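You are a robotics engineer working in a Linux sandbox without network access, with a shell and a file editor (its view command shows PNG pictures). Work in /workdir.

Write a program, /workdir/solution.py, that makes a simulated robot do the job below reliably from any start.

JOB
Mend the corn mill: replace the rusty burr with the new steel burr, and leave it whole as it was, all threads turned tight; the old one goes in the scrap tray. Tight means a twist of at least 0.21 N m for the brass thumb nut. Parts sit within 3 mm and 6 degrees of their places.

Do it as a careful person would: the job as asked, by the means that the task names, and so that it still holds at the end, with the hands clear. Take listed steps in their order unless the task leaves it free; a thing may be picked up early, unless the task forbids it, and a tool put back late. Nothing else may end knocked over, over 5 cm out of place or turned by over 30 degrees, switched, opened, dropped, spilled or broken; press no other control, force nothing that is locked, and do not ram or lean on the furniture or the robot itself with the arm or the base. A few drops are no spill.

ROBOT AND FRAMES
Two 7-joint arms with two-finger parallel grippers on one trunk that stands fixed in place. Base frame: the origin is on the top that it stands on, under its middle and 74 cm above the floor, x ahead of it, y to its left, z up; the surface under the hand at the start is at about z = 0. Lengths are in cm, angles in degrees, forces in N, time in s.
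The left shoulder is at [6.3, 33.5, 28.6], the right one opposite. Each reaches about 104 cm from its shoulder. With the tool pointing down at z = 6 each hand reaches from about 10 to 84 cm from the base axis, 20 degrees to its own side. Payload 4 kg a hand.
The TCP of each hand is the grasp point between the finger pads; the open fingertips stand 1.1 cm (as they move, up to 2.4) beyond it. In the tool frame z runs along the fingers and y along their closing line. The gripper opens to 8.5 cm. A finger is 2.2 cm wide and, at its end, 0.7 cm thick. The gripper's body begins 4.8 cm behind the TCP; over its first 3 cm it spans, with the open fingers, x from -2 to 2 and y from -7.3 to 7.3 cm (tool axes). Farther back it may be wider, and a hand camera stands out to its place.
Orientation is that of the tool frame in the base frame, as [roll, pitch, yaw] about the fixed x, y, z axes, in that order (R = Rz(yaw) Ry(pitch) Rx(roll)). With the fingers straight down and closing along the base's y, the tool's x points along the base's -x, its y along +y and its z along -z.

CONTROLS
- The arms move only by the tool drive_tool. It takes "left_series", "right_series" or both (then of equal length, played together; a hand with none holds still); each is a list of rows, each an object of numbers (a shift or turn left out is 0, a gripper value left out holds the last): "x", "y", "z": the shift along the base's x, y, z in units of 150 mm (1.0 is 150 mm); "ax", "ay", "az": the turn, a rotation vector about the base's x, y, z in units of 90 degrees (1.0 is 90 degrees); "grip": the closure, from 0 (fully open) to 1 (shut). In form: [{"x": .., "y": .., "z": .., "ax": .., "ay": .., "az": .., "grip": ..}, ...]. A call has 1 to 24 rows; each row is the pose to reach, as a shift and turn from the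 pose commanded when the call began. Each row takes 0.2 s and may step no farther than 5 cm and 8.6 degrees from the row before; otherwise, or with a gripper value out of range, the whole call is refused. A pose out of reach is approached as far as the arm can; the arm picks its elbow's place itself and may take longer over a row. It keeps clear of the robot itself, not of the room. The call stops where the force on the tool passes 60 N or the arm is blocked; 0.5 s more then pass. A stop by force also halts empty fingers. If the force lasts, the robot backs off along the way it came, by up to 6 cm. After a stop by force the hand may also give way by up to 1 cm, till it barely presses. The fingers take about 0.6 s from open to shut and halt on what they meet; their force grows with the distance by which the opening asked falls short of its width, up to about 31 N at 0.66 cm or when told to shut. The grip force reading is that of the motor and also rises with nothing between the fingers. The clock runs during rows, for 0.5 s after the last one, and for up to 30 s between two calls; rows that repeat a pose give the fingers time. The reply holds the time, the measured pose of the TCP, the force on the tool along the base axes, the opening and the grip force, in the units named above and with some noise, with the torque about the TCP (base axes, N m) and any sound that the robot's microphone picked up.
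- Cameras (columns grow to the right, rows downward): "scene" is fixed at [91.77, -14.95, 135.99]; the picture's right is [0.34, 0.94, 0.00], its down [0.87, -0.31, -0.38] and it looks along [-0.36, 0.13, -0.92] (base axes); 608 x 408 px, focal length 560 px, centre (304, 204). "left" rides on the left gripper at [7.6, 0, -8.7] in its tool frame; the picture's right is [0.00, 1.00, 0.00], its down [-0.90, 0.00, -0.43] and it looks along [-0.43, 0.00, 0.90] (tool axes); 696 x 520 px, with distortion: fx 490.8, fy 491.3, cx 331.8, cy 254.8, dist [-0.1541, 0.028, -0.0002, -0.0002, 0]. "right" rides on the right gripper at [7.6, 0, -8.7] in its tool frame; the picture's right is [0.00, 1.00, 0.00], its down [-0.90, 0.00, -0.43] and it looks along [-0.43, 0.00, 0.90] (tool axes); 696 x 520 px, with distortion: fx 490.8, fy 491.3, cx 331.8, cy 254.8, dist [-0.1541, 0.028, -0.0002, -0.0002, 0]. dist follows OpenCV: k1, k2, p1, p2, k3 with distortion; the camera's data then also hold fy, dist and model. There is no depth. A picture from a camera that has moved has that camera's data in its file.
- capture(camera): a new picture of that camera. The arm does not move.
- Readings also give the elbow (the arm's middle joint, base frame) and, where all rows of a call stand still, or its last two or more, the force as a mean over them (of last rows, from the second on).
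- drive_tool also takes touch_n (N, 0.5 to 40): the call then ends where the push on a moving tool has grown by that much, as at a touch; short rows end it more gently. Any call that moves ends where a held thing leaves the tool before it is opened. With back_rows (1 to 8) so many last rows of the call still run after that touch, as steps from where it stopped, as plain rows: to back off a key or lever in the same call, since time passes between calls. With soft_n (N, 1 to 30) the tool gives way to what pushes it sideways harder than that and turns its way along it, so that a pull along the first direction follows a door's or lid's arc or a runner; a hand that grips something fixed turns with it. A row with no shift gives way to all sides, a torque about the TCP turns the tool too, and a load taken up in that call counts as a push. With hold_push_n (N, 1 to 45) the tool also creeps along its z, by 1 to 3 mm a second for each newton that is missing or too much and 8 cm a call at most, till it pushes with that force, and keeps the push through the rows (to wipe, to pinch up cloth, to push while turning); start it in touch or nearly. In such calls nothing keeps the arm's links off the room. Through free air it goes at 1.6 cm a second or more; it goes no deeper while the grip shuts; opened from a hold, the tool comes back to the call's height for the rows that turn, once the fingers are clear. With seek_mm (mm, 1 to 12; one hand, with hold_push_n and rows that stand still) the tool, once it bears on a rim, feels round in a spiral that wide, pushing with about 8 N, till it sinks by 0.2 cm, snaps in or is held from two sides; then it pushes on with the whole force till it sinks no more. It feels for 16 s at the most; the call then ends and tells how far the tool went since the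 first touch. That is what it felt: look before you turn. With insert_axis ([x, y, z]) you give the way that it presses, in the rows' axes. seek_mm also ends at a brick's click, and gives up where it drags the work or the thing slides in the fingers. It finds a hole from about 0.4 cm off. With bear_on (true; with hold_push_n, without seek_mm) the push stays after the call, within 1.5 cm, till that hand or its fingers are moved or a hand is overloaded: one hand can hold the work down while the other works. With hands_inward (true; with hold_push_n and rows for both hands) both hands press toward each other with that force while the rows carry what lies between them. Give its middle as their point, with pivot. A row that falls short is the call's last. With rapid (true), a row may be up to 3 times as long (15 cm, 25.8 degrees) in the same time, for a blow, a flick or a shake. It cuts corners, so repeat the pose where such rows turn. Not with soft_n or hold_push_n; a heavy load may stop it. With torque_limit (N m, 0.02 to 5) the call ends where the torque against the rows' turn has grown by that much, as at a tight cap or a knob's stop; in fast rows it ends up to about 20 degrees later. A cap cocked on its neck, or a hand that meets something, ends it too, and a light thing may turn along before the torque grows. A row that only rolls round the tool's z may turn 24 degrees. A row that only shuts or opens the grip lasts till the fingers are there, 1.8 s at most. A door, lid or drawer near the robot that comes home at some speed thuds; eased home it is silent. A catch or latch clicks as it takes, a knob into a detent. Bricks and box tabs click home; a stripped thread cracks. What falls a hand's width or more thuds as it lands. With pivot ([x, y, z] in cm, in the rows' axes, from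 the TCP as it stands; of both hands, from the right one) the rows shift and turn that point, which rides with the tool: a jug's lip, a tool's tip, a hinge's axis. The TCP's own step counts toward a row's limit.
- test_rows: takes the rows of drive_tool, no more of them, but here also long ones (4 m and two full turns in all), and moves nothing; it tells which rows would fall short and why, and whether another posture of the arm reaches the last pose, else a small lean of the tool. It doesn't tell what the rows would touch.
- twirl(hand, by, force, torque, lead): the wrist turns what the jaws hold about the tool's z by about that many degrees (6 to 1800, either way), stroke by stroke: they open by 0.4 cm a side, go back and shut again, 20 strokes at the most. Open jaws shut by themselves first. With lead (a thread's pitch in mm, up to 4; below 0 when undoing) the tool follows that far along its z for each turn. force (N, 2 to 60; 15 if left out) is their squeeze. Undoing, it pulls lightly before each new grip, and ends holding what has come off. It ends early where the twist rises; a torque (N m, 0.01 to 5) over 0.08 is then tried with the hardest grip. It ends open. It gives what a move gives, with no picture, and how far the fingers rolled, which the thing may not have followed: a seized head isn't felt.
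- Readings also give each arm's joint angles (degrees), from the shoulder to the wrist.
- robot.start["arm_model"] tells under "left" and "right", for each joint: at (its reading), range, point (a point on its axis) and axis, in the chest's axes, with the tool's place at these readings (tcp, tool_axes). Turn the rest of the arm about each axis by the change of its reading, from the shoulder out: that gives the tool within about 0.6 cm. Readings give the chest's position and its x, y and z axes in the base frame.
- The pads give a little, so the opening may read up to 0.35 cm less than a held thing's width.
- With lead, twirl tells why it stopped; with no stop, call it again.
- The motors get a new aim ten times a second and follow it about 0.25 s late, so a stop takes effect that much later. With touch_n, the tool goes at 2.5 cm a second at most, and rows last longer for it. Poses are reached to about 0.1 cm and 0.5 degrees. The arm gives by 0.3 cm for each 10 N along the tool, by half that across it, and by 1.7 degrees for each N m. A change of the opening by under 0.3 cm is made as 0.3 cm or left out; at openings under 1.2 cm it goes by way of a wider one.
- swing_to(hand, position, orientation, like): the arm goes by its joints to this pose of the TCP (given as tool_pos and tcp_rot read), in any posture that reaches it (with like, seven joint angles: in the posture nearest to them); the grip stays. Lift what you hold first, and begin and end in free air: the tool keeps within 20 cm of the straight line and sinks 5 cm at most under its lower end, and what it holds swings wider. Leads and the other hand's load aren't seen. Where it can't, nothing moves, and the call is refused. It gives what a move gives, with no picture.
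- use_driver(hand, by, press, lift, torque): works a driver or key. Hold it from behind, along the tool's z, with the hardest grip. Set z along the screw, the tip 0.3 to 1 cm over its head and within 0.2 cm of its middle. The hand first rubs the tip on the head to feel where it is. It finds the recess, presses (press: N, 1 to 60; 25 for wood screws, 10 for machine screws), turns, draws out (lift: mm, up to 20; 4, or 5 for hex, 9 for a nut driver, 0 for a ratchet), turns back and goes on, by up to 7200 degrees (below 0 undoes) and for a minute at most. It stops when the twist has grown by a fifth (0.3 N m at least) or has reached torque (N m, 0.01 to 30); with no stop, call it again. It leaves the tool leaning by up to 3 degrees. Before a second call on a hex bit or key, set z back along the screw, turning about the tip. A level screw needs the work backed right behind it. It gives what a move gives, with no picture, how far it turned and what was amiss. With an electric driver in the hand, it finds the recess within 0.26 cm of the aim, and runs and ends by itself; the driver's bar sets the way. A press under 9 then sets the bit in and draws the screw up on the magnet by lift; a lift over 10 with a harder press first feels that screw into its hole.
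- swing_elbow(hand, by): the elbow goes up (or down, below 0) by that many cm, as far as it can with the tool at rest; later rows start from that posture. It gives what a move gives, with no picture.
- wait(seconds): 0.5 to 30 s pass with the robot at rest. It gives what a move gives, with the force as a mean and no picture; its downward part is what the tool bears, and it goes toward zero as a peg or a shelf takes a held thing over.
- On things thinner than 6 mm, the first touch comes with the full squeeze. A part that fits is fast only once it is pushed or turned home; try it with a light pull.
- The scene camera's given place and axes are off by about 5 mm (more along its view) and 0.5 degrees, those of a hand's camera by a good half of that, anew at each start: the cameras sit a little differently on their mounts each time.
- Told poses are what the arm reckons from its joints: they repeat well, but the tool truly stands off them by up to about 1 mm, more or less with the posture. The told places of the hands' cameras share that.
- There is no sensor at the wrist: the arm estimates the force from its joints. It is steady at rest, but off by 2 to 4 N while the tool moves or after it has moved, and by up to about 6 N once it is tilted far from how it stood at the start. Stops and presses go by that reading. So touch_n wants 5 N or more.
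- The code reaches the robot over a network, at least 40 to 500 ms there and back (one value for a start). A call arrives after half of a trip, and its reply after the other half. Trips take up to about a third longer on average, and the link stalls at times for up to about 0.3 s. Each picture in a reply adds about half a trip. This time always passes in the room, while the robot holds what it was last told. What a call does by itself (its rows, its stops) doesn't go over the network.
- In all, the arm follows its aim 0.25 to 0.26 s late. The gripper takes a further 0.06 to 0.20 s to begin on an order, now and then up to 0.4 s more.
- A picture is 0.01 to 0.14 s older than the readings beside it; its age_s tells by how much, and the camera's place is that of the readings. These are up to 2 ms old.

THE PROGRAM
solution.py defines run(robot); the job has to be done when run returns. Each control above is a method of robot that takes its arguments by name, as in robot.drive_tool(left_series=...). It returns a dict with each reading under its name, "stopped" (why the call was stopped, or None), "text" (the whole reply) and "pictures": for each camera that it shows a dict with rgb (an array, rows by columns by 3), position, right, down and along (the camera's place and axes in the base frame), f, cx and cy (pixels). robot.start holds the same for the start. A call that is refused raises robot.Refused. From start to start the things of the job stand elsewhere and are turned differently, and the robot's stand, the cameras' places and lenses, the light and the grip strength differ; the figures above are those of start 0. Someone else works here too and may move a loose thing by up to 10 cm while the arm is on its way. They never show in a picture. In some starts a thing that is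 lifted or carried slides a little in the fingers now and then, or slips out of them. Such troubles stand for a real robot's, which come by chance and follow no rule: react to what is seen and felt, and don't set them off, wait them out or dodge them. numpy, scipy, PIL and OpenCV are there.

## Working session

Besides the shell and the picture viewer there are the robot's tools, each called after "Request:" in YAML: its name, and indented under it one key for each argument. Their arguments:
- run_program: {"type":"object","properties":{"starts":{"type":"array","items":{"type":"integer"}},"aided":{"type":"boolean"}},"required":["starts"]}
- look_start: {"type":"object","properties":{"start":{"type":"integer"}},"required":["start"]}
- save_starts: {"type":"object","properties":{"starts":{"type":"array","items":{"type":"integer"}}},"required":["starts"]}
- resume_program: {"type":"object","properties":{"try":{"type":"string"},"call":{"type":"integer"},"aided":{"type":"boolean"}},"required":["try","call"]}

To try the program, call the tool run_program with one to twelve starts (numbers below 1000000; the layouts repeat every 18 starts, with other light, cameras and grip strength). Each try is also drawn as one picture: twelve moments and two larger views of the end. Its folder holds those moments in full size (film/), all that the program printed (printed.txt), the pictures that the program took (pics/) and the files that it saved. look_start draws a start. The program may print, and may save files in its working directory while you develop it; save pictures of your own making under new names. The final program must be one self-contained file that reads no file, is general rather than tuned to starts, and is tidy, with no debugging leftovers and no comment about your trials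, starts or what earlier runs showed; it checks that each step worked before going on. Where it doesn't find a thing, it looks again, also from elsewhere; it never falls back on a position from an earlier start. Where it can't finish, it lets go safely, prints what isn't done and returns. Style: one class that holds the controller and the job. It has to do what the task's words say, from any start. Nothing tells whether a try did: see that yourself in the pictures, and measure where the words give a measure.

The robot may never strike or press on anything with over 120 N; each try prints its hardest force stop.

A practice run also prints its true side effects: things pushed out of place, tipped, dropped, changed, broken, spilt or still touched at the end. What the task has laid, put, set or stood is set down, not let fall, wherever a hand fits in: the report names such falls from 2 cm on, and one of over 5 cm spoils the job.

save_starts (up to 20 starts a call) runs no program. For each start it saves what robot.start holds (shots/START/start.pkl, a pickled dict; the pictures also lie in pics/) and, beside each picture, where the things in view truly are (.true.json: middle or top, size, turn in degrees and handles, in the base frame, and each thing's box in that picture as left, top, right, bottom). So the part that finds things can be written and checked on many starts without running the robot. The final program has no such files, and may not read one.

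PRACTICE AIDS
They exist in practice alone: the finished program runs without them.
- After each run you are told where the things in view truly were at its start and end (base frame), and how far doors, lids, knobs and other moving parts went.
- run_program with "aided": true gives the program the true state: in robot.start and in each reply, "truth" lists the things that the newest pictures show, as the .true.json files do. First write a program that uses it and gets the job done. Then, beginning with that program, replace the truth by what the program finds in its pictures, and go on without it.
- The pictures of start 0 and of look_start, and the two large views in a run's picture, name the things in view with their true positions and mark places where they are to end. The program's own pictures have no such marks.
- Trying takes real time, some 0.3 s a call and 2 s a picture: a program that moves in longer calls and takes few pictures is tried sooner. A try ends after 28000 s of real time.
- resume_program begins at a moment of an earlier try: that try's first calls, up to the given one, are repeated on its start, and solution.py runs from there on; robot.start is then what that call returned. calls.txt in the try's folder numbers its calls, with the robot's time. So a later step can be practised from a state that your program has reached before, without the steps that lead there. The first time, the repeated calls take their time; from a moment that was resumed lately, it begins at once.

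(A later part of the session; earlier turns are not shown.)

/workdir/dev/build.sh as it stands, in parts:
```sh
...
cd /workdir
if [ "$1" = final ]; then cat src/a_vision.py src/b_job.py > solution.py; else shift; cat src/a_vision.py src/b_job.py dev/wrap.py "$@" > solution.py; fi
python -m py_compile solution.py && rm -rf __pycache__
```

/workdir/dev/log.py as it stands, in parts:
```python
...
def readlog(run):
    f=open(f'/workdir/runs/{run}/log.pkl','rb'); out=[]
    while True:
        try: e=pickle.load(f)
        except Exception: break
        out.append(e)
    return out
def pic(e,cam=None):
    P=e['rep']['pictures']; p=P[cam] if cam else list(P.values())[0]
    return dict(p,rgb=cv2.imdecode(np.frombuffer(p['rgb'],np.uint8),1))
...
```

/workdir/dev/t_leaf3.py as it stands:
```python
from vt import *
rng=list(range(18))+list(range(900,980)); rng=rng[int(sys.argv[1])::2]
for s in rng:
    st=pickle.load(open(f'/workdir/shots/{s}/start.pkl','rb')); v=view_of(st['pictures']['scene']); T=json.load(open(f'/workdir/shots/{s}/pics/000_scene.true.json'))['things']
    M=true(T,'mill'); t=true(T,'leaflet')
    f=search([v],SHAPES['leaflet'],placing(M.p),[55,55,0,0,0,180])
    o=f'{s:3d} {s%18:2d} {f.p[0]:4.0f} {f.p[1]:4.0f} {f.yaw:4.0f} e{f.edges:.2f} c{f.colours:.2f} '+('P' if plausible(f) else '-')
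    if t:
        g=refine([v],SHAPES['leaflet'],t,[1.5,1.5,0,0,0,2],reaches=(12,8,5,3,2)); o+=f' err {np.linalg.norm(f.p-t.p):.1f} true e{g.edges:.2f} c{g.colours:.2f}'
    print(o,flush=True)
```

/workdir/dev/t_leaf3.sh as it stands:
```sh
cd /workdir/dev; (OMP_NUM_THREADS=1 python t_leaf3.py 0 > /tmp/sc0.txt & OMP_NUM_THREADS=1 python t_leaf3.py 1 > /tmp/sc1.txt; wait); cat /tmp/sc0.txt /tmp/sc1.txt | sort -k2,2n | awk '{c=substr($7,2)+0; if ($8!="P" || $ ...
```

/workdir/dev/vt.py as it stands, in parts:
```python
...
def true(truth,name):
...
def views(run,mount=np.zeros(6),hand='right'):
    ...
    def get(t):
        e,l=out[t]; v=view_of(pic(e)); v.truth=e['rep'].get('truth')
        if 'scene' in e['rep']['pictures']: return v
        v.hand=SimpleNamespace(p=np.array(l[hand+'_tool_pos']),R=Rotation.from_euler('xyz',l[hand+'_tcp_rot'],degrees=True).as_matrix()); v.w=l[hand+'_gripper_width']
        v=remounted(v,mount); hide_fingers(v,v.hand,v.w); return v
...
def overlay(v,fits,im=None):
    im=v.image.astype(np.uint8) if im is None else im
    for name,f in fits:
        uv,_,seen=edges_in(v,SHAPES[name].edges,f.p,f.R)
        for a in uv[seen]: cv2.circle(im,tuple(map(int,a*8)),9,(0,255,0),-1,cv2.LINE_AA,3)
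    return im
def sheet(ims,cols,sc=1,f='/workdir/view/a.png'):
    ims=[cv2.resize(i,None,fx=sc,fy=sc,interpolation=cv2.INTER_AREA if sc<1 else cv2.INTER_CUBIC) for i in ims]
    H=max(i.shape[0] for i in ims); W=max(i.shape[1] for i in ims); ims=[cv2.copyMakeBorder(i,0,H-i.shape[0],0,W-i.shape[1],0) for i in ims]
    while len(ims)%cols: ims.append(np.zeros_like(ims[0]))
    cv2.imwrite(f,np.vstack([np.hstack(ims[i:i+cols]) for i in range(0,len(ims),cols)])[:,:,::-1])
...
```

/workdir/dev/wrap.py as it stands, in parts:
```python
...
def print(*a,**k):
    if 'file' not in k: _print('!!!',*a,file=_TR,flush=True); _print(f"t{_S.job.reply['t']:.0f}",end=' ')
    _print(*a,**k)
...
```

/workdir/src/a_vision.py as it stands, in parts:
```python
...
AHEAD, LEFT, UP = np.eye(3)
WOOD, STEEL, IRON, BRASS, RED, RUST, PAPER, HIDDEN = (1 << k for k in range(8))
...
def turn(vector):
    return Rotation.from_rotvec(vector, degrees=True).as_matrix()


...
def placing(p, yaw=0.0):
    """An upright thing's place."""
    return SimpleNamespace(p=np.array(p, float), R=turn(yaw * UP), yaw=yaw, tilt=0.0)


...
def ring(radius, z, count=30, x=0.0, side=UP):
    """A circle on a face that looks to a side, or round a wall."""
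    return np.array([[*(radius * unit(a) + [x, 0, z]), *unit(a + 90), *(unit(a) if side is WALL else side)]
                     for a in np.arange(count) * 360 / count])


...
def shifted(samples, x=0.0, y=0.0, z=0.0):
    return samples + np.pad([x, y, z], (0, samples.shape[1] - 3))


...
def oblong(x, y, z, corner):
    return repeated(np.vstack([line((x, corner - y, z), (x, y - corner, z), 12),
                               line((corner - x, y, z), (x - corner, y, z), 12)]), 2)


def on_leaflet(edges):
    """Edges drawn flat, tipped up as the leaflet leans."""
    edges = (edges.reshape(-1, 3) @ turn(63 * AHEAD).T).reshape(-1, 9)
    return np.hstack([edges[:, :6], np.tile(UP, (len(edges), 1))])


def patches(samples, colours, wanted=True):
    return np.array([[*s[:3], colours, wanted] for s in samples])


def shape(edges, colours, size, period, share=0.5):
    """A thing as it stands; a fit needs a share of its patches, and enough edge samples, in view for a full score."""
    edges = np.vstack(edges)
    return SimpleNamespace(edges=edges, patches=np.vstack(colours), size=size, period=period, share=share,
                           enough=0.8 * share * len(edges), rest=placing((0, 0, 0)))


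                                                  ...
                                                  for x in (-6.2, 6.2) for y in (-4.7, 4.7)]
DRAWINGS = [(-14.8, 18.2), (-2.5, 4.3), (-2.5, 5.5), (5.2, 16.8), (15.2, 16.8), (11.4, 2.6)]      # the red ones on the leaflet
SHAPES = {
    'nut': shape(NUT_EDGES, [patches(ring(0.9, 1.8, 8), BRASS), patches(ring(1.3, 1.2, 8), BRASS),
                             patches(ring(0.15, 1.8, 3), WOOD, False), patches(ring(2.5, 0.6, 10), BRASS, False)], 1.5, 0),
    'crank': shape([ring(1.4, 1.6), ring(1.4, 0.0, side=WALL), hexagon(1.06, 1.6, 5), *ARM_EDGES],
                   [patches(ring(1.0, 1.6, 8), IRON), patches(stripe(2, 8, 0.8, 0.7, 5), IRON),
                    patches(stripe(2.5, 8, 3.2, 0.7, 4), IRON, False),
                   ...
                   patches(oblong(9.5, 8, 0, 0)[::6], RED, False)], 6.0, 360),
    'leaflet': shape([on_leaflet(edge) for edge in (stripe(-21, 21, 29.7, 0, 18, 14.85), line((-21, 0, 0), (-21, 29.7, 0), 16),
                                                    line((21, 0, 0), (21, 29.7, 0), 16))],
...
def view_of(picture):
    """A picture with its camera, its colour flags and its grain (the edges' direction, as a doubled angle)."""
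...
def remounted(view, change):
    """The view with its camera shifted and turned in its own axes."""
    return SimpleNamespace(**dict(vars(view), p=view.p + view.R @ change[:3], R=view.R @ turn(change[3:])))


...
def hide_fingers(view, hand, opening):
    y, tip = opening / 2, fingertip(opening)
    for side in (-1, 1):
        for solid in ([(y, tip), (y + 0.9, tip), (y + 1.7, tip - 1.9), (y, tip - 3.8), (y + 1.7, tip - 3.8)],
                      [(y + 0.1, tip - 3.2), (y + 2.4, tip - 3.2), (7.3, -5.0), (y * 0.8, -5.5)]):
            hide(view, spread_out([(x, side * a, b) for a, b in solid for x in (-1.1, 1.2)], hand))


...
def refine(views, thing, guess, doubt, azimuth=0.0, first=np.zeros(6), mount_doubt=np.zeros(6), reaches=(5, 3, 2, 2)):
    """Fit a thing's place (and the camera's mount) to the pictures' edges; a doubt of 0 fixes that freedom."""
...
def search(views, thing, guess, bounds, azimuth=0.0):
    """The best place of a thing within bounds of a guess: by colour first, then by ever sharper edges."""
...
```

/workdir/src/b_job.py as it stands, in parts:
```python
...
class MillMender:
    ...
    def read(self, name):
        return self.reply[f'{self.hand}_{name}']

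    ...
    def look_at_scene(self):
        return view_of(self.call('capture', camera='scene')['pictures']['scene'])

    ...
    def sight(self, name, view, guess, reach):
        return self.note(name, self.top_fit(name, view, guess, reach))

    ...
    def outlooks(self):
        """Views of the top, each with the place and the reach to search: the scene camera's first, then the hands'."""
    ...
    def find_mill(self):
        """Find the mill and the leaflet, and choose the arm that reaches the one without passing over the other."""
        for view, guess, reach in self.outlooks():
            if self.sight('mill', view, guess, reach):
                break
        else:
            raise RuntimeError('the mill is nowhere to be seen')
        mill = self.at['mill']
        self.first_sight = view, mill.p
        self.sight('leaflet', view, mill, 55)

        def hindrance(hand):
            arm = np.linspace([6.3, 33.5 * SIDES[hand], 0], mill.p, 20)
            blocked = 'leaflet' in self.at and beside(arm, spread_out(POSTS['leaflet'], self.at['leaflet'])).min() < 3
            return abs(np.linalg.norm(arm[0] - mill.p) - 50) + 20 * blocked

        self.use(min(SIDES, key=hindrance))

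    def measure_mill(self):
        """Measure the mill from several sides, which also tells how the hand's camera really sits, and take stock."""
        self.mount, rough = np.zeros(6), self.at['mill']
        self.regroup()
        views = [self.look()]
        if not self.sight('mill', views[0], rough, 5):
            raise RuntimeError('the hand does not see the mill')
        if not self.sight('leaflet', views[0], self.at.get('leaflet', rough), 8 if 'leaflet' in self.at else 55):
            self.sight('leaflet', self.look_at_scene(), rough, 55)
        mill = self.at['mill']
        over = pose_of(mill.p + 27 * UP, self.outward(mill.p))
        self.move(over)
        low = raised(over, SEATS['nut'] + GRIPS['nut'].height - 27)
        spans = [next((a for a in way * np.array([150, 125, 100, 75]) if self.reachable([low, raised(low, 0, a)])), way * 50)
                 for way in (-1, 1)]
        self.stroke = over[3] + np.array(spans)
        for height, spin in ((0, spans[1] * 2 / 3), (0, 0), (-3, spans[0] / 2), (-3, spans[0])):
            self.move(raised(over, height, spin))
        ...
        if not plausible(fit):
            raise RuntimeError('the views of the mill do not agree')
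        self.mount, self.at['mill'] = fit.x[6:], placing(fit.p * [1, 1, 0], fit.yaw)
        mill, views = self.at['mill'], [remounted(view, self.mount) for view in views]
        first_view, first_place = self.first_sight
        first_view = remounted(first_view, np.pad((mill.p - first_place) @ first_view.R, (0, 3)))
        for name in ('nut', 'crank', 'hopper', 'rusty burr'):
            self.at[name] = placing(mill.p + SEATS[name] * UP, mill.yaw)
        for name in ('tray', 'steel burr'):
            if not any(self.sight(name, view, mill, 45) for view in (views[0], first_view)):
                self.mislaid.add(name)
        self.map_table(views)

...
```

```bash
cd /workdir && python - <<'EOF'
p='src/b_job.py'; s=open(p).read()
def rep(a,b,n=1):
    global s
    assert s.count(a)==n,(a,s.count(a))
    s=s.replace(a,b)
rep('''        for view, guess, reach in self.outlooks():
            if self.sight('mill', view, guess, reach):
                break
        else:
            raise RuntimeError('the mill is nowhere to be seen')
        mill = self.at['mill']
        self.first_sight = view, mill.p
        self.sight('leaflet', view, mill, 55)
''','''        for further_look, (view, guess, reach) in enumerate(self.outlooks()):
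            if self.sight('mill', view, guess, reach):
                self.first_sight = view, self.at['mill'].p
            if 'mill' in self.at and (self.sight('leaflet', view, self.at['mill'], 45) or further_look):
                break
        else:
            raise RuntimeError('the mill is nowhere to be seen')
        mill = self.at['mill']
''')
rep('''        if not self.sight('leaflet', views[0], self.at.get('leaflet', rough), 8 if 'leaflet' in self.at else 55):
            self.sight('leaflet', self.look_at_scene(), rough, 55)
''','')
rep('''        for name in ('tray', 'steel burr'):
            if not any(self.sight(name, view, mill, 45) for view in (views[0], first_view)):
                self.mislaid.add(name)
''','''        for name in ('tray', 'steel burr', 'leaflet'):
            if not self.sight(name, views[0], mill, 45):
                self.sight(name, first_view, mill, 45)
''')
open(p,'w').write(s)
p='src/a_vision.py'; s=open(p).read()
a=s.index("    'leaflet': shape("); b=s.index("}\n",a)
s=s[:a]+"""    'leaflet': shape([on_leaflet(oblong(21, 14.85, 0, 0))],
                     [patches(on_leaflet(oblong(20, 13.9, 0, 0)[::2]), PAPER | STEEL | BRASS),
                      patches(on_leaflet(oblong(19, 12.5, 0, 0)[::4]), PAPER | STEEL | BRASS | IRON | RED),
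                      patches(on_leaflet(oblong(22.5, 16.4, 0, 0)[::3]), WOOD),
                      *(patches(on_leaflet(shifted(ring(0.9, 0, 5), *xy)), PAPER | STEEL | WOOD, False) for xy in DRAWINGS)],
                     15.0, 360, share=0.9),
"""+s[b:]
rep("DRAWINGS = [(-14.8, 18.2), (-2.5, 4.3), (-2.5, 5.5), (5.2, 16.8), (15.2, 16.8), (11.4, 2.6)]      # the red ones on the leaflet",
    "DRAWINGS = [(-14.8, 3.4), (-2.5, -10.5), (-2.5, -9.3), (5.2, 2), (15.2, 2), (11.4, -12.2)]      # the leaflet's red ones")
rep('''    """Edges drawn flat, tipped up as the leaflet leans."""
    edges = (edges.reshape(-1, 3) @ turn(63 * AHEAD).T).reshape(-1, 9)
''','''    """Edges drawn flat round the leaflet's middle, tipped up as that leans."""
    edges = (shifted(edges, y=14.85).reshape(-1, 3) @ turn(63 * AHEAD).T).reshape(-1, 9)
''')
open(p,'w').write(s)
EOF
sed -i 's/\[55,55,0,0,0,180\]/[45,45,0,0,0,180]/' dev/t_leaf3.py; sh dev/t_leaf3.sh; sh dev/build.sh dev; for s in 0 10; do python dev/dry.py $s 2>&1 | tail -3; done; sh dev/build.sh dev dev/x_nut.py
```

```text
 10 10  -13  -10   81 e0.65 c0.71 P
910 10  -13   -8   80 e0.41 c0.48 P
928 10  -13  -10   80 e0.66 c0.60 P
946 10  -13  -10   78 e0.74 c0.71 P
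964 10  -14  -10   78 e0.70 c0.71 P
 13 13   -8  -28  104 e0.65 c0.73 P
913 13  -10  -30  102 e0.42 c0.37 -
931 13  -10  -25  104 e0.56 c0.48 P
949 13   -8  -28  106 e0.42 c0.32 -
967 13   -8  -28  104 e0.53 c0.90 P
 16 16  -14    0   96 e0.66 c0.59 P
916 16  -14   -1   96 e0.69 c0.60 P
934 16  -15   -0   94 e0.64 c0.74 P
952 16  -14   -1   97 e0.65 c0.50 P
970 16  -15   -0   96 e0.68 c0.71 P
t330 The mill is mended.
t330 cpu 6
t317 The mill is mended.
t317 cpu 6
```

Request:
run_program:
  starts: [60,61,62,63,64,65,66,67,68,69,70,72]
  aided: true

```text
start 60: the program ran to its end; ended at 254 s after 113 calls; force stops 0; side effects: none; picture: runs/018_start60/film.png
truly, at the start (base frame, cm): steel burr middle [67.1, -35.2, 1.1], turned -121.0 degrees; mill hopper middle [53.0, -27.0, 10.0], turned 0.0 degrees; mill crank middle [57.9, -27.0, 16.7], turned 0.0 degrees; brass thumb nut middle [53.0, -27.0, 16.5], turned 0.0 degrees; rusty burr middle [53.0, -27.0, 7.3], turned 0.0 degrees; scrap top [83.5, -18.6, 0.4], turned -30.0 degrees; leaflet middle [55.3, 10.6, 13.3], turned 19.0 degrees
truly, at the end (base frame, cm): steel burr middle [67.1, -35.2, 1.1], turned -121.0 degrees; mill hopper middle [53.0, -27.0, 10.0], turned 0.0 degrees; mill crank middle [58.1, -27.0, 16.4], turned 0.0 degrees; brass thumb nut middle [59.7, -26.4, 15.2], turned 109.0 degrees; rusty burr middle [53.0, -27.0, 7.3], turned 0.0 degrees; scrap top [83.5, -18.6, 0.4], turned -30.0 degrees
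t149 Trouble: dropped nut
t185 Trouble: the nut is not where it was
t248 Trouble: the arm finds no way there
t249 Trouble: the arm finds no way there
t250 Trouble: the arm finds no way there
t252 Trouble: the arm finds no way there
t253 Trouble: the arm finds no way there
t254 Trouble: the arm finds no way there
t254 RESULT 0 False  114s [([59.7, -26.4, 15.2], 175)]
t254 end

start 61: the program ran to its end; ended at 381 s after 180 calls; force stops 0; side effects: none; picture: runs/018_start61/film.png
truly, at the start (base frame, cm): steel burr middle [58.7, -28.4, 1.1], turned -14.0 degrees; mill hopper middle [43.0, -27.0, 10.0], turned 0.0 degrees; mill crank middle [47.9, -27.0, 16.7], turned 0.0 degrees; brass thumb nut middle [43.0, -27.0, 16.5], turned 0.0 degrees; rusty burr middle [43.0, -27.0, 7.3], turned 0.0 degrees; scrap top [74.9, -29.9, 0.4], turned -37.0 degrees; leaflet middle [53.1, 7.0, 13.3], turned -14.0 degrees
truly, at the end (base frame, cm): steel burr middle [58.7, -28.4, 1.1], turned -14.0 degrees; mill hopper middle [43.0, -27.0, 10.0], turned 0.0 degrees; mill crank middle [48.1, -27.0, 16.4], turned 0.0 degrees; brass thumb nut middle [44.6, -29.0, 10.2], turned -167.0 degrees; rusty burr middle [43.0, -27.0, 7.3], turned 0.0 degrees; scrap top [74.9, -29.9, 0.4], turned -37.0 degrees; leaflet middle [53.1, 7.0, 13.3], turned -14.0 degrees
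t131 Trouble: dropped nut
t229 Trouble: the arm finds no way there
t251 Trouble: the nut is nowhere to be seen
t358 Trouble: the arm finds no way there
t381 Trouble: the nut is nowhere to be seen
t381 Trouble: the nut is nowhere to be seen
t381 Trouble: the nut is nowhere to be seen
t381 Trouble: the nut is nowhere to be seen
t381 Trouble: the nut is nowhere to be seen
t381 Trouble: the nut is nowhere to be seen
t381 RESULT 0 False  256s [([44.6, -29.0, 10.2], 136)]
t381 end

start 62: the program ran to its end; ended at 554 s after 312 calls; force stops 0; side effects: none; picture: runs/018_start62/film.png
truly, at the start (base frame, cm): steel burr middle [54.2, -12.4, 1.1], turned -76.0 degrees; mill hopper middle [53.0, -27.0, 10.0], turned 0.0 degrees; mill crank middle [57.9, -27.0, 16.7], turned 0.0 degrees; brass thumb nut middle [53.0, -27.0, 16.5], turned 0.0 degrees; rusty burr middle [53.0, -27.0, 7.3], turned 0.0 degrees; scrap top [79.0, -22.1, 0.4], turned 10.0 degrees; leaflet middle [55.1, 6.2, 13.3], turned -6.0 degrees
truly, at the end (base frame, cm): steel burr middle [54.2, -12.4, 1.1], turned -76.0 degrees; mill hopper middle [53.0, -27.0, 10.0], turned 0.0 degrees; mill crank middle [57.9, -27.2, 16.7], turned -3.0 degrees; brass thumb nut middle [53.0, -27.0, 16.5], turned 124.0 degrees; rusty burr middle [53.0, -27.0, 7.3], turned 0.0 degrees; scrap top [79.0, -22.1, 0.4], turned 10.0 degrees; scrap tray middle [79.0, -22.1, 1.3], turned 10.0 degrees; leaflet middle [55.1, 6.2, 13.3], turned -6.0 degrees
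t133 Trouble: dropped nut
t232 RESULT 0 True  104s [([65.9, -34.5, 0.9], 0)]
t307 Trouble: dropped nut
t499 RESULT 1 True  267s [([53.0, -27.0, 17.3], 0)]
t554 end

start 63: the program ran to its end; ended at 785 s after 425 calls; force stops 0; side effects: none; picture: runs/018_start63/film.png
truly, at the start (base frame, cm): steel burr middle [57.8, -27.8, 1.1], turned 33.0 degrees; mill hopper middle [43.0, -27.0, 10.0], turned 0.0 degrees; mill crank middle [47.9, -27.0, 16.7], turned 0.0 degrees; brass thumb nut middle [43.0, -27.0, 16.5], turned 0.0 degrees; rusty burr middle [43.0, -27.0, 7.3], turned 0.0 degrees; scrap top [73.1, -32.3, 0.4], turned 3.0 degrees; leaflet middle [45.5, 4.6, 13.3], turned -20.0 degrees
truly, at the end (base frame, cm): steel burr middle [57.8, -27.8, 1.1], turned 33.0 degrees; mill hopper middle [31.9, -12.0, 3.8], turned 0.0 degrees; mill crank middle [58.2, -18.4, 2.7], turned -30.0 degrees; brass thumb nut middle [32.6, -9.9, 4.0], turned -23.0 degrees; rusty burr middle [43.0, -27.0, 7.3], turned 0.0 degrees; scrap top [73.1, -32.3, 0.4], turned 3.0 degrees; leaflet middle [45.5, 4.6, 13.3], turned -20.0 degrees
t144 Trouble: dropped nut
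t237 Trouble: the arm finds no way there
t250 Trouble: the nut is nowhere to be seen
t322 Trouble: the fingers met something at the crank
t433 RESULT 0 True  298s [([46.5, -14.0, 0.9], 0)]
t518 Trouble: dropped nut
t604 Trouble: the nut is not where it was
t653 Trouble: the nut is not where it was
t692 Trouble: the nut is not where it was
t715 Trouble: the nut is not where it was
t737 Trouble: the nut is not where it was
t759 Trouble: the nut is not where it was
t782 Trouble: the nut is not where it was
t785 RESULT 1 False  353s [([32.6, -9.9, 4.0], 99)]
t785 end

start 64: the program ran to its end; ended at 342 s after 212 calls; force stops 0; side effects: none; picture: runs/018_start64/film.png
truly, at the start (base frame, cm): steel burr middle [26.2, -12.5, 1.1], turned -32.0 degrees; mill hopper middle [17.0, -17.0, 10.0], turned 90.0 degrees; mill crank middle [17.0, -12.1, 16.7], turned 90.0 degrees; brass thumb nut middle [17.0, -17.0, 16.5], turned 90.0 degrees; rusty burr middle [17.0, -17.0, 7.3], turned 90.0 degrees; scrap top [14.6, 9.8, 0.4], turned -79.0 degrees
truly, at the end (base frame, cm): steel burr middle [26.2, -12.5, 1.1], turned -32.0 degrees; mill hopper middle [-4.0, -16.0, 3.8], turned 90.0 degrees; mill crank middle [27.8, 0.8, 2.7], turned 91.0 degrees; brass thumb nut middle [-6.2, -15.9, 3.7], turned -101.0 degrees; rusty burr middle [17.0, -17.0, 7.3], turned 90.0 degrees; scrap top [14.6, 9.8, 0.4], turned -79.0 degrees; leaflet middle [-21.8, -7.6, 13.3], turned 80.0 degrees; scrap tray middle [14.6, 9.8, 1.3], turned -79.0 degrees
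t133 Trouble: dropped nut
t257 Trouble: the nut is not where it was
t269 Trouble: the nut is not where it was
t282 Trouble: the nut is not where it was
t296 Trouble: the nut is not where it was
t311 Trouble: the nut is not where it was
t325 Trouble: the nut is not where it was
t340 Trouble: the nut is not where it was
t342 RESULT 0 False  214s [([-6.2, -15.9, 3.7], 91)]
t342 end

start 65: the program ran to its end; ended at 479 s after 286 calls; force stops 0; side effects: none; picture: runs/018_start65/film.png
truly, at the start (base frame, cm): steel burr middle [48.0, -36.3, 1.1], turned 92.0 degrees; mill hopper middle [43.0, -27.0, 10.0], turned 0.0 degrees; mill crank middle [47.9, -27.0, 16.7], turned 0.0 degrees; brass thumb nut middle [43.0, -27.0, 16.5], turned 0.0 degrees; rusty burr middle [43.0, -27.0, 7.3], turned 0.0 degrees; scrap top [70.1, -22.5, 0.4], turned 34.0 degrees; leaflet middle [49.8, 13.7, 13.3], turned 18.0 degrees
truly, at the end (base frame, cm): steel burr middle [48.0, -36.3, 1.1], turned 92.0 degrees; mill hopper middle [42.8, -10.2, 3.8], turned -19.0 degrees; mill crank middle [59.7, -14.9, 2.7], turned -149.0 degrees; brass thumb nut middle [40.5, -10.4, 3.9], turned 45.0 degrees; rusty burr middle [43.0, -27.0, 7.3], turned 0.0 degrees; scrap top [70.1, -22.5, 0.4], turned 34.0 degrees; leaflet middle [49.8, 13.7, 13.3], turned 18.0 degrees; scrap tray middle [70.1, -22.5, 1.3], turned 34.0 degrees
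t128 Trouble: dropped nut
t187 Trouble: the arm fell short
t218 Trouble: the crank has slipped out of the fingers
t327 Trouble: the nut is not where it was
t367 Trouble: the fingers did not close on the nut
t385 Trouble: the nut is not where it was
t403 Trouble: the nut is not where it was
t441 Trouble: the nut has slipped out of the fingers
t460 Trouble: the nut is not where it was
t477 Trouble: the nut is not where it was
t479 RESULT 0 False  354s [([40.5, -10.4, 3.9], 102)]
t479 end

start 66: the program ran to its end; ended at 683 s after 389 calls; force stops 0; side effects: none; picture: runs/018_start66/film.png
truly, at the start (base frame, cm): steel burr middle [57.8, -24.2, 1.1], turned 36.0 degrees; mill hopper middle [43.0, -27.0, 10.0], turned 0.0 degrees; mill crank middle [47.9, -27.0, 16.7], turned 0.0 degrees; brass thumb nut middle [43.0, -27.0, 16.5], turned 0.0 degrees; rusty burr middle [43.0, -27.0, 7.3], turned 0.0 degrees; scrap top [72.1, -31.9, 0.4], turned -21.0 degrees; leaflet middle [44.3, 8.6, 13.3], turned -19.0 degrees
truly, at the end (base frame, cm): steel burr middle [57.8, -24.2, 1.1], turned 36.0 degrees; mill hopper middle [43.0, -27.1, 10.0], turned 0.0 degrees; mill crank middle [47.9, -27.1, 16.7], turned -2.0 degrees; brass thumb nut middle [43.0, -27.0, 16.5], turned 109.0 degrees; rusty burr middle [43.0, -27.0, 7.3], turned 0.0 degrees; scrap top [72.1, -31.9, 0.4], turned -21.0 degrees; scrap tray middle [72.1, -31.9, 1.3], turned -21.0 degrees; leaflet middle [44.3, 8.6, 13.3], turned -19.0 degrees
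t138 Trouble: dropped nut
t258 RESULT 0 True  125s [([56.1, -36.2, 0.9], 0)]
t340 Trouble: dropped nut
t626 RESULT 1 True  368s [([43.0, -27.0, 17.3], 0)]
t683 end

start 67: the program crashed; ended at 236 s after 120 calls; force stops 0; side effects: none; picture: runs/018_start67/film.png
truly, at the start (base frame, cm): steel burr middle [21.0, -2.7, 1.1], turned 166.0 degrees; mill hopper middle [17.0, -17.0, 10.0], turned 90.0 degrees; mill crank middle [17.0, -12.1, 16.7], turned 90.0 degrees; brass thumb nut middle [17.0, -17.0, 16.5], turned 90.0 degrees; scrap top [16.3, 15.7, 0.4], turned 77.0 degrees
truly, at the end (base frame, cm): steel burr middle [21.0, -2.7, 1.1], turned 166.0 degrees; mill hopper middle [17.0, -17.0, 10.0], turned 90.0 degrees; mill crank middle [17.0, -12.1, 16.7], turned 90.0 degrees; brass thumb nut middle [17.0, -17.0, 16.5], turned 90.0 degrees; rusty burr middle [17.0, -17.0, 7.3], turned 90.0 degrees; scrap top [16.3, 15.7, 0.4], turned 77.0 degrees; leaflet middle [-17.0, -30.6, 13.3], turned 104.0 degrees
t30 Trouble: the views of the mill do not agree
t60 Trouble: the views of the mill do not agree
t88 Trouble: the views of the mill do not agree
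t117 Trouble: the views of the mill do not agree
t147 Trouble: the views of the mill do not agree
t176 Trouble: the views of the mill do not agree
t205 Trouble: the views of the mill do not agree
t234 Trouble: the views of the mill do not agree
Traceback (most recent call last):
  File "solution.py", line 1544, in run
    for step in (J.find_mill,J.measure_mill,J.make_room,J.undo_nut): J.attempt(step)
                                                                     ~~~~~~~~~^^^^^^
  File "solution.py", line 1434, in attempt
    raise Stuck
<run_path>.Stuck

start 68: the program ran to its end; ended at 353 s after 165 calls; force stops 0; side effects: none; picture: runs/018_start68/film.png
truly, at the start (base frame, cm): steel burr middle [53.5, -34.3, 1.1], turned -46.0 degrees; mill hopper middle [43.0, -27.0, 10.0], turned 0.0 degrees; mill crank middle [47.9, -27.0, 16.7], turned 0.0 degrees; brass thumb nut middle [43.0, -27.0, 16.5], turned 0.0 degrees; rusty burr middle [43.0, -27.0, 7.3], turned 0.0 degrees; scrap top [68.0, -16.9, 0.4], turned 137.0 degrees; leaflet middle [44.4, 15.5, 13.3], turned 10.0 degrees
truly, at the end (base frame, cm): steel burr middle [53.5, -34.3, 1.1], turned -46.0 degrees; mill hopper middle [43.0, -27.0, 10.0], turned -1.0 degrees; mill crank middle [48.1, -27.0, 16.4], turned 0.0 degrees; brass thumb nut middle [45.0, -27.9, 10.0], turned -117.0 degrees; rusty burr middle [43.0, -27.0, 7.3], turned 0.0 degrees; scrap top [68.0, -16.9, 0.4], turned 137.0 degrees; leaflet middle [44.4, 15.5, 13.3], turned 10.0 degrees
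t129 Trouble: dropped nut
t224 Trouble: the arm finds no way there
t236 Trouble: the nut is nowhere to be seen
t338 Trouble: the arm finds no way there
t353 Trouble: the nut is nowhere to be seen
t353 Trouble: the nut is nowhere to be seen
t353 Trouble: the nut is nowhere to be seen
t353 Trouble: the nut is nowhere to be seen
t353 Trouble: the nut is nowhere to be seen
t353 Trouble: the nut is nowhere to be seen
t353 RESULT 0 False  229s [([45.0, -27.9, 10.0], 90)]
t353 end

start 69: the program ran to its end; ended at 395 s after 227 calls; force stops 0; side effects: none; picture: runs/018_start69/film.png
truly, at the start (base frame, cm): steel burr middle [58.4, -11.1, 1.1], turned 154.0 degrees; mill hopper middle [53.0, -27.0, 10.0], turned 0.0 degrees; mill crank middle [57.9, -27.0, 16.7], turned 0.0 degrees; brass thumb nut middle [53.0, -27.0, 16.5], turned 0.0 degrees; rusty burr middle [53.0, -27.0, 7.3], turned 0.0 degrees; scrap top [78.3, -21.5, 0.4], turned -19.0 degrees; leaflet middle [61.4, 10.9, 13.3], turned 7.0 degrees
truly, at the end (base frame, cm): steel burr middle [58.4, -11.1, 1.1], turned 154.0 degrees; mill hopper middle [53.0, -27.1, 10.0], turned 7.0 degrees; mill crank middle [58.1, -27.0, 16.4], turned 0.0 degrees; brass thumb nut middle [50.0, -27.1, 10.7], turned -28.0 degrees; rusty burr middle [53.0, -27.0, 7.3], turned 0.0 degrees; scrap top [78.3, -21.5, 0.4], turned -19.0 degrees
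t141 Trouble: dropped nut
t257 RESULT 0 True  124s [([65.6, -18.0, 0.9], 0)]
t344 Trouble: dropped nut
t389 Trouble: the arm finds no way there
t390 Trouble: the arm finds no way there
t391 Trouble: the arm finds no way there
t392 Trouble: the arm finds no way there
t393 Trouble: the arm finds no way there
t394 Trouble: the arm finds no way there
t395 Trouble: the arm finds no way there
t395 RESULT 1 False  138s [([50.0, -27.1, 10.7], 47)]
t395 end

start 70: the program ran to its end; ended at 572 s after 317 calls; force stops 0; side effects: none; picture: runs/018_start70/film.png
truly, at the start (base frame, cm): steel burr middle [24.5, 6.1, 1.1], turned 136.0 degrees; mill hopper middle [17.0, -7.0, 10.0], turned 90.0 degrees; mill crank middle [17.0, -2.1, 16.7], turned 90.0 degrees; brass thumb nut middle [17.0, -7.0, 16.5], turned 90.0 degrees; rusty burr middle [17.0, -7.0, 7.3], turned 90.0 degrees; scrap top [13.1, 18.6, 0.4], turned 91.0 degrees
truly, at the end (base frame, cm): steel burr middle [24.5, 6.1, 1.1], turned 136.0 degrees; mill hopper middle [17.0, -7.0, 10.0], turned 90.0 degrees; mill crank middle [17.1, -2.1, 16.7], turned 88.0 degrees; brass thumb nut middle [17.0, -7.0, 16.5], turned -24.0 degrees; rusty burr middle [17.0, -7.0, 7.3], turned 90.0 degrees; scrap top [13.1, 18.6, 0.4], turned 91.0 degrees; scrap tray middle [13.1, 18.6, 1.3], turned 91.0 degrees; leaflet middle [-23.3, -1.3, 13.3], turned 96.0 degrees
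t137 Trouble: dropped nut
t192 RESULT 0 True  64s [([-6.0, -15.9, 0.9], 0)]
t209 Trouble: dropped nut
t515 RESULT 1 True  324s [([17.0, -7.0, 17.3], 0)]
t572 end

start 72: the program ran to its end; ended at 329 s after 140 calls; force stops 0; side effects: none; picture: runs/018_start72/film.png
truly, at the start (base frame, cm): steel burr middle [43.7, 14.8, 1.1], turned 132.0 degrees; mill hopper middle [42.4, -2.8, 10.0], turned 45.0 degrees; mill crank middle [45.9, 0.7, 16.7], turned 45.0 degrees; brass thumb nut middle [42.4, -2.8, 16.5], turned 45.0 degrees; rusty burr middle [42.4, -2.8, 7.3], turned 45.0 degrees; scrap top [62.1, 19.4, 0.4], turned 50.0 degrees; leaflet middle [21.2, 18.6, 13.3], turned 36.0 degrees
truly, at the end (base frame, cm): steel burr middle [43.7, 14.8, 1.1], turned 132.0 degrees; mill hopper middle [42.4, -2.8, 10.0], turned 44.0 degrees; mill crank middle [45.9, 0.8, 16.4], turned 46.0 degrees; brass thumb nut middle [45.0, -2.1, 10.9], turned -127.0 degrees; rusty burr middle [42.4, -2.8, 7.3], turned 45.0 degrees; scrap top [62.1, 19.4, 0.4], turned 50.0 degrees; leaflet middle [21.2, 18.6, 13.3], turned 36.0 degrees
t142 Trouble: dropped nut
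t234 Trouble: the nut is nowhere to be seen
t328 Trouble: the nut is nowhere to be seen
t328 Trouble: the nut is nowhere to be seen
t328 Trouble: the nut is nowhere to be seen
t328 Trouble: the nut is nowhere to be seen
t328 Trouble: the nut is nowhere to be seen
t328 Trouble: the nut is nowhere to be seen
t328 RESULT 0 False  192s [([45.0, -2.1, 10.9], 48)]
t328 end
```

```bash
cd /workdir && head -40 runs/018_start67/trace.txt | cut -c1-200; cat dev/pics.py dev/t_lab.py dev/log.py
```

```text
      fit mill [15.35 -16.11 0.00] yaw 89.4 tilt 0.0 e0.45 c0.69 ERR -1.65 0.89 0.00 yaw -0.6 true tilt 0.0
      fit leaflet [-18.44 -9.32 0.00] yaw 73.2 tilt 0.0 e0.43 c0.42
1 t4 find_mill.use  [36.00 -46.01 52.02 | 180 -0.0 0.0] F-0 -1 -1 Mz-0.16 w8.52 J-19 5 5 62 -1 113 -156 e70  
2 t11 measure_mill.regroup.swing_over swing_to [15.49 -8.06 46.06 | -78 25.1 0.1] F-0 -0 0 Mz0.07 w8.52 J56 -3 -19 86 -2 71 2 e71  
3 PIC measure_mill
      fit mill [17.61 -17.64 0.00] yaw 90.3 tilt 0.0 e0.55 c0.79 ERR 0.61 -0.64 0.00 yaw 0.3 true tilt 0.0
4 t15 measure_mill.move  [17.60 -17.68 27.04 | -78 -0.1 0.0] F-2 -1 -0 Mz-0.15 w8.52 J69 32 -14 72 7 78 -5 e65  
5 t19 measure_mill.move  [17.52 -17.71 27.02 | 22 -0.1 -0.1] F0 -0 -1 Mz-0.21 w8.52 J82 30 8 73 -4 77 -96 e65  
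6 PIC measure_mill
7 t23 measure_mill.move  [17.56 -17.66 26.95 | -78 -0.0 0.2] F-1 0 -1 Mz-0.02 w8.52 J69 31 -14 72 8 78 -5 e65  
8 PIC measure_mill
9 t27 measure_mill.move  [17.51 -17.66 23.87 | -152 -0.2 0.0] F0 -1 0 Mz-0.05 w8.52 J60 35 -32 75 19 74 61 e63  
10 PIC measure_mill
11 t30 measure_mill.move  [17.58 -17.68 23.97 | 132 -0.1 0.1] F-0 -1 -0 Mz0.02 w8.52 J51 40 -50 75 31 78 127 e61  
12 PIC measure_mill
      fit mill [17.41 -17.45 0.06] yaw 90.0 tilt 0.0 e0.29 c0.61 NO ERR 0.41 -0.45 0.06 yaw -0.0 true tilt 0.0 mount -0.10 -0.15 0.11 -0.41 0.28 0.05
!!! Trouble: the views of the mill do not agree
13 t32 recover.move  [17.55 -17.65 30.94 | 132 -0.1 0.2] F-0 0 -1 Mz-0.05 w8.52 J52 38 -51 66 28 89 130 e62  
14 t33 measure_mill.regroup.move  [17.53 -17.70 40.97 | 133 -0.1 0.2] F-2 -1 -1 Mz-0.03 w8.52 J58 37 -51 46 29 106 134 e63  
15 t41 measure_mill.regroup.swing_over swing_to [17.55 -9.64 46.04 | -76 25.1 0.1] F0 -1 1 Mz-0.16 w8.52 J54 0 -21 84 -0 71 1 e71  
16 PIC measure_mill
      fit mill [17.60 -17.61 0.00] yaw 90.4 tilt 0.0 e0.57 c0.74 ERR 0.60 -0.61 0.00 yaw 0.4 true tilt 0.0
17 t44 measure_mill.move  [17.61 -17.61 27.05 | -77 -0.1 -0.1] F-1 -2 -1 Mz-0.2 w8.52 J65 32 -22 72 11 78 -8 e64  
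18 t49 measure_mill.move  [17.59 -17.65 26.94 | 22 -0.2 -0.2] F-1 0 0 Mz0.03 w8.52 J78 30 1 73 -1 77 -99 e65  
19 PIC measure_mill
20 t53 measure_mill.move  [17.70 -17.64 26.90 | -78 -0.1 0.0] F-0 -1 0 Mz-0.2 w8.52 J65 32 -22 72 12 78 -8 e64  
21 PIC measure_mill
22 t56 measure_mill.move  [17.65 -17.63 23.95 | -152 -0.1 0.1] F-1 -1 -0 Mz-0.03 w8.52 J56 37 -39 75 23 76 58 e62  
23 PIC measure_mill
24 t60 measure_mill.move  [17.63 -17.64 23.99 | 132 -0.2 -0.2] F0 -1 -1 Mz-0.21 w8.52 J48 43 -57 75 36 80 124 e60  
25 PIC measure_mill
      fit mill [17.39 -17.46 0.02] yaw 90.1 tilt 0.0 e0.29 c0.60 NO ERR 0.39 -0.46 0.02 yaw 0.1 true tilt 0.0 mount -0.07 -0.10 0.16 -0.32 0.28 -0.02
!!! Trouble: the views of the mill do not agree
26 t62 recover.move  [17.60 -17.56 31.01 | 133 -0.2 0.0] F0 -1 -0 Mz-0.24 w8.52 J50 40 -58 66 33 90 127 e61  
27 t63 measure_mill.regroup.move  [17.56 -17.59 40.93 | 132 -0.2 0.0] F-0 -0 -1 Mz-0.28 w8.52 J56 38 -57 46 33 108 132 e62  
28 t70 measure_mill.regroup.swing_over swing_to [17.52 -9.59 45.98 | -76 25.1 0.3] F0 -1 -1 Mz0.03 w8.52 J54 0 -20 84 -0 71 1 e71  
29 PIC measure_mill
      fit mill [17.59 -17.61 0.00] yaw 90.3 tilt 0.0 e0.56 c0.74 ERR 0.59 -0.61 0.00 yaw 0.3 true tilt 0.0
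30 t73 measure_mill.move  [17.53 -17.59 27.03 | -77 -0.3 -0.1] F-1 -0 0 Mz-0.11 w8.52 J65 32 -21 72 11 78 -8 e64  
31 t77 measure_mill.move  [17.60 -17.60 27.02 | 23 -0.2 -0.4] F-1 -1 -0 Mz0.05 w8.52 J78 30 2 73 -1 77 -99 e65  
"""python pics.py cols scale run:n,n,n ..."""
from vt import *
ims=[]
for a in sys.argv[3:]:
    run,ns=a.split(':'); L=readlog(run)
    for n in ns.split(','):
        e=[e for e in L if e['n']==int(n) and e['rep'].get('pictures')][0]; im=pic(e)['rgb'].copy()
        cv2.putText(im,f"{run} {n}",(5,20),0,0.6,(255,255,0),2); ims.append(im)
sheet(ims,int(sys.argv[1]),float(sys.argv[2]))
from vt import *
ims=[]
for a in sys.argv[3:]:
    run,ns=a.split(':'); L=readlog(run)
    for n in ns.split(','):
        e=[e for e in L if e['n']==int(n) and e['rep'].get('pictures')][0]; v=view_of(pic(e)); ims+=[v.image.astype(np.uint8),paint(v)]
sheet(ims,int(sys.argv[1]),float(sys.argv[2]))
import pickle, cv2, numpy as np, glob
def readlog(run):
    f=open(f'/workdir/runs/{run}/log.pkl','rb'); out=[]
    while True:
        try: e=pickle.load(f)
        except Exception: break
        out.append(e)
    return out
def pic(e,cam=None):
    P=e['rep']['pictures']; p=P[cam] if cam else list(P.values())[0]
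    return dict(p,rgb=cv2.imdecode(np.frombuffer(p['rgb'],np.uint8),1))
def tagged(run): return {e['tag']:e for e in readlog(run) if e['tag']}
```

```bash
cd /workdir/dev && cat > t_mount.py <<'EOF'
from vt import *
def mill_views(run):
    L=readlog(run); last=None; V=[]; T=None
    for e in L:
        r=e['rep']
        if 't' in r: last=r
        if e['tag']=='measure_mill' and r.get('pictures'):
            hand=list(r['pictures'])[0]
            if hand=='scene': continue
            v=view_of(pic(e)); hide_fingers(v,SimpleNamespace(p=np.array(last[hand+'_tool_pos']),R=Rotation.from_euler('xyz',last[hand+'_tcp_rot'],degrees=True).as_matrix()),last[hand+'_gripper_width']); V.append(v); T=T or r.get('truth')
            if len(V)==5: break
    return V,true(T,'mill')
if __name__=='__main__':
    V,t=mill_views(sys.argv[1]); g=search(V[:1],SHAPES['mill'],t,[5,5,0,0,0,180]); g=placing(g.p,g.yaw)
    f=refine(V,SHAPES['mill'],g,[0.5,0.5,0.1,0,0,2],mount_doubt=[0.25]*6,reaches=(14,12,10,8,6,4,3,2,2)); print(f.p-t.p,f.edges,f.x[6:])
    ims=[overlay(remounted(v,f.x[6:]),[('mill',f)]) for v in V]
    f=refine(V,SHAPES['mill'],t,[0.5,0.5,0.1,0,0,2],mount_doubt=[0.25]*6,reaches=(14,12,10,8,6,4,3,2,2)); print(f.p-t.p,f.edges,f.x[6:])
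    for v in V:
        h=search([v],SHAPES['mill'],t,[2,2,0,0,0,5]); print((h.p-t.p).round(2),round(h.edges,2))
    sheet(ims,3,0.9)
EOF
python t_mount.py 018_start67
```

```text
[ 0.41350629 -0.4478374   0.05671445] 0.29165786662069515 [-0.10415508 -0.14830059  0.10951889 -0.41175344  0.28365784  0.04481962]
[-0.06431881  0.07290587  0.00513136] 0.5923749727755119 [ 0.22795373  0.34720576  0.40587593 -0.52302177  0.32308556  0.02147375]
[ 0.61 -0.64  0.  ] 0.55
[0.44 0.63 0.  ] 0.47
[ 0.44 -0.49  0.  ] 0.49
[-0.49 -0.57  0.  ] 0.45
[-0.78  0.34  0.  ] 0.46
```

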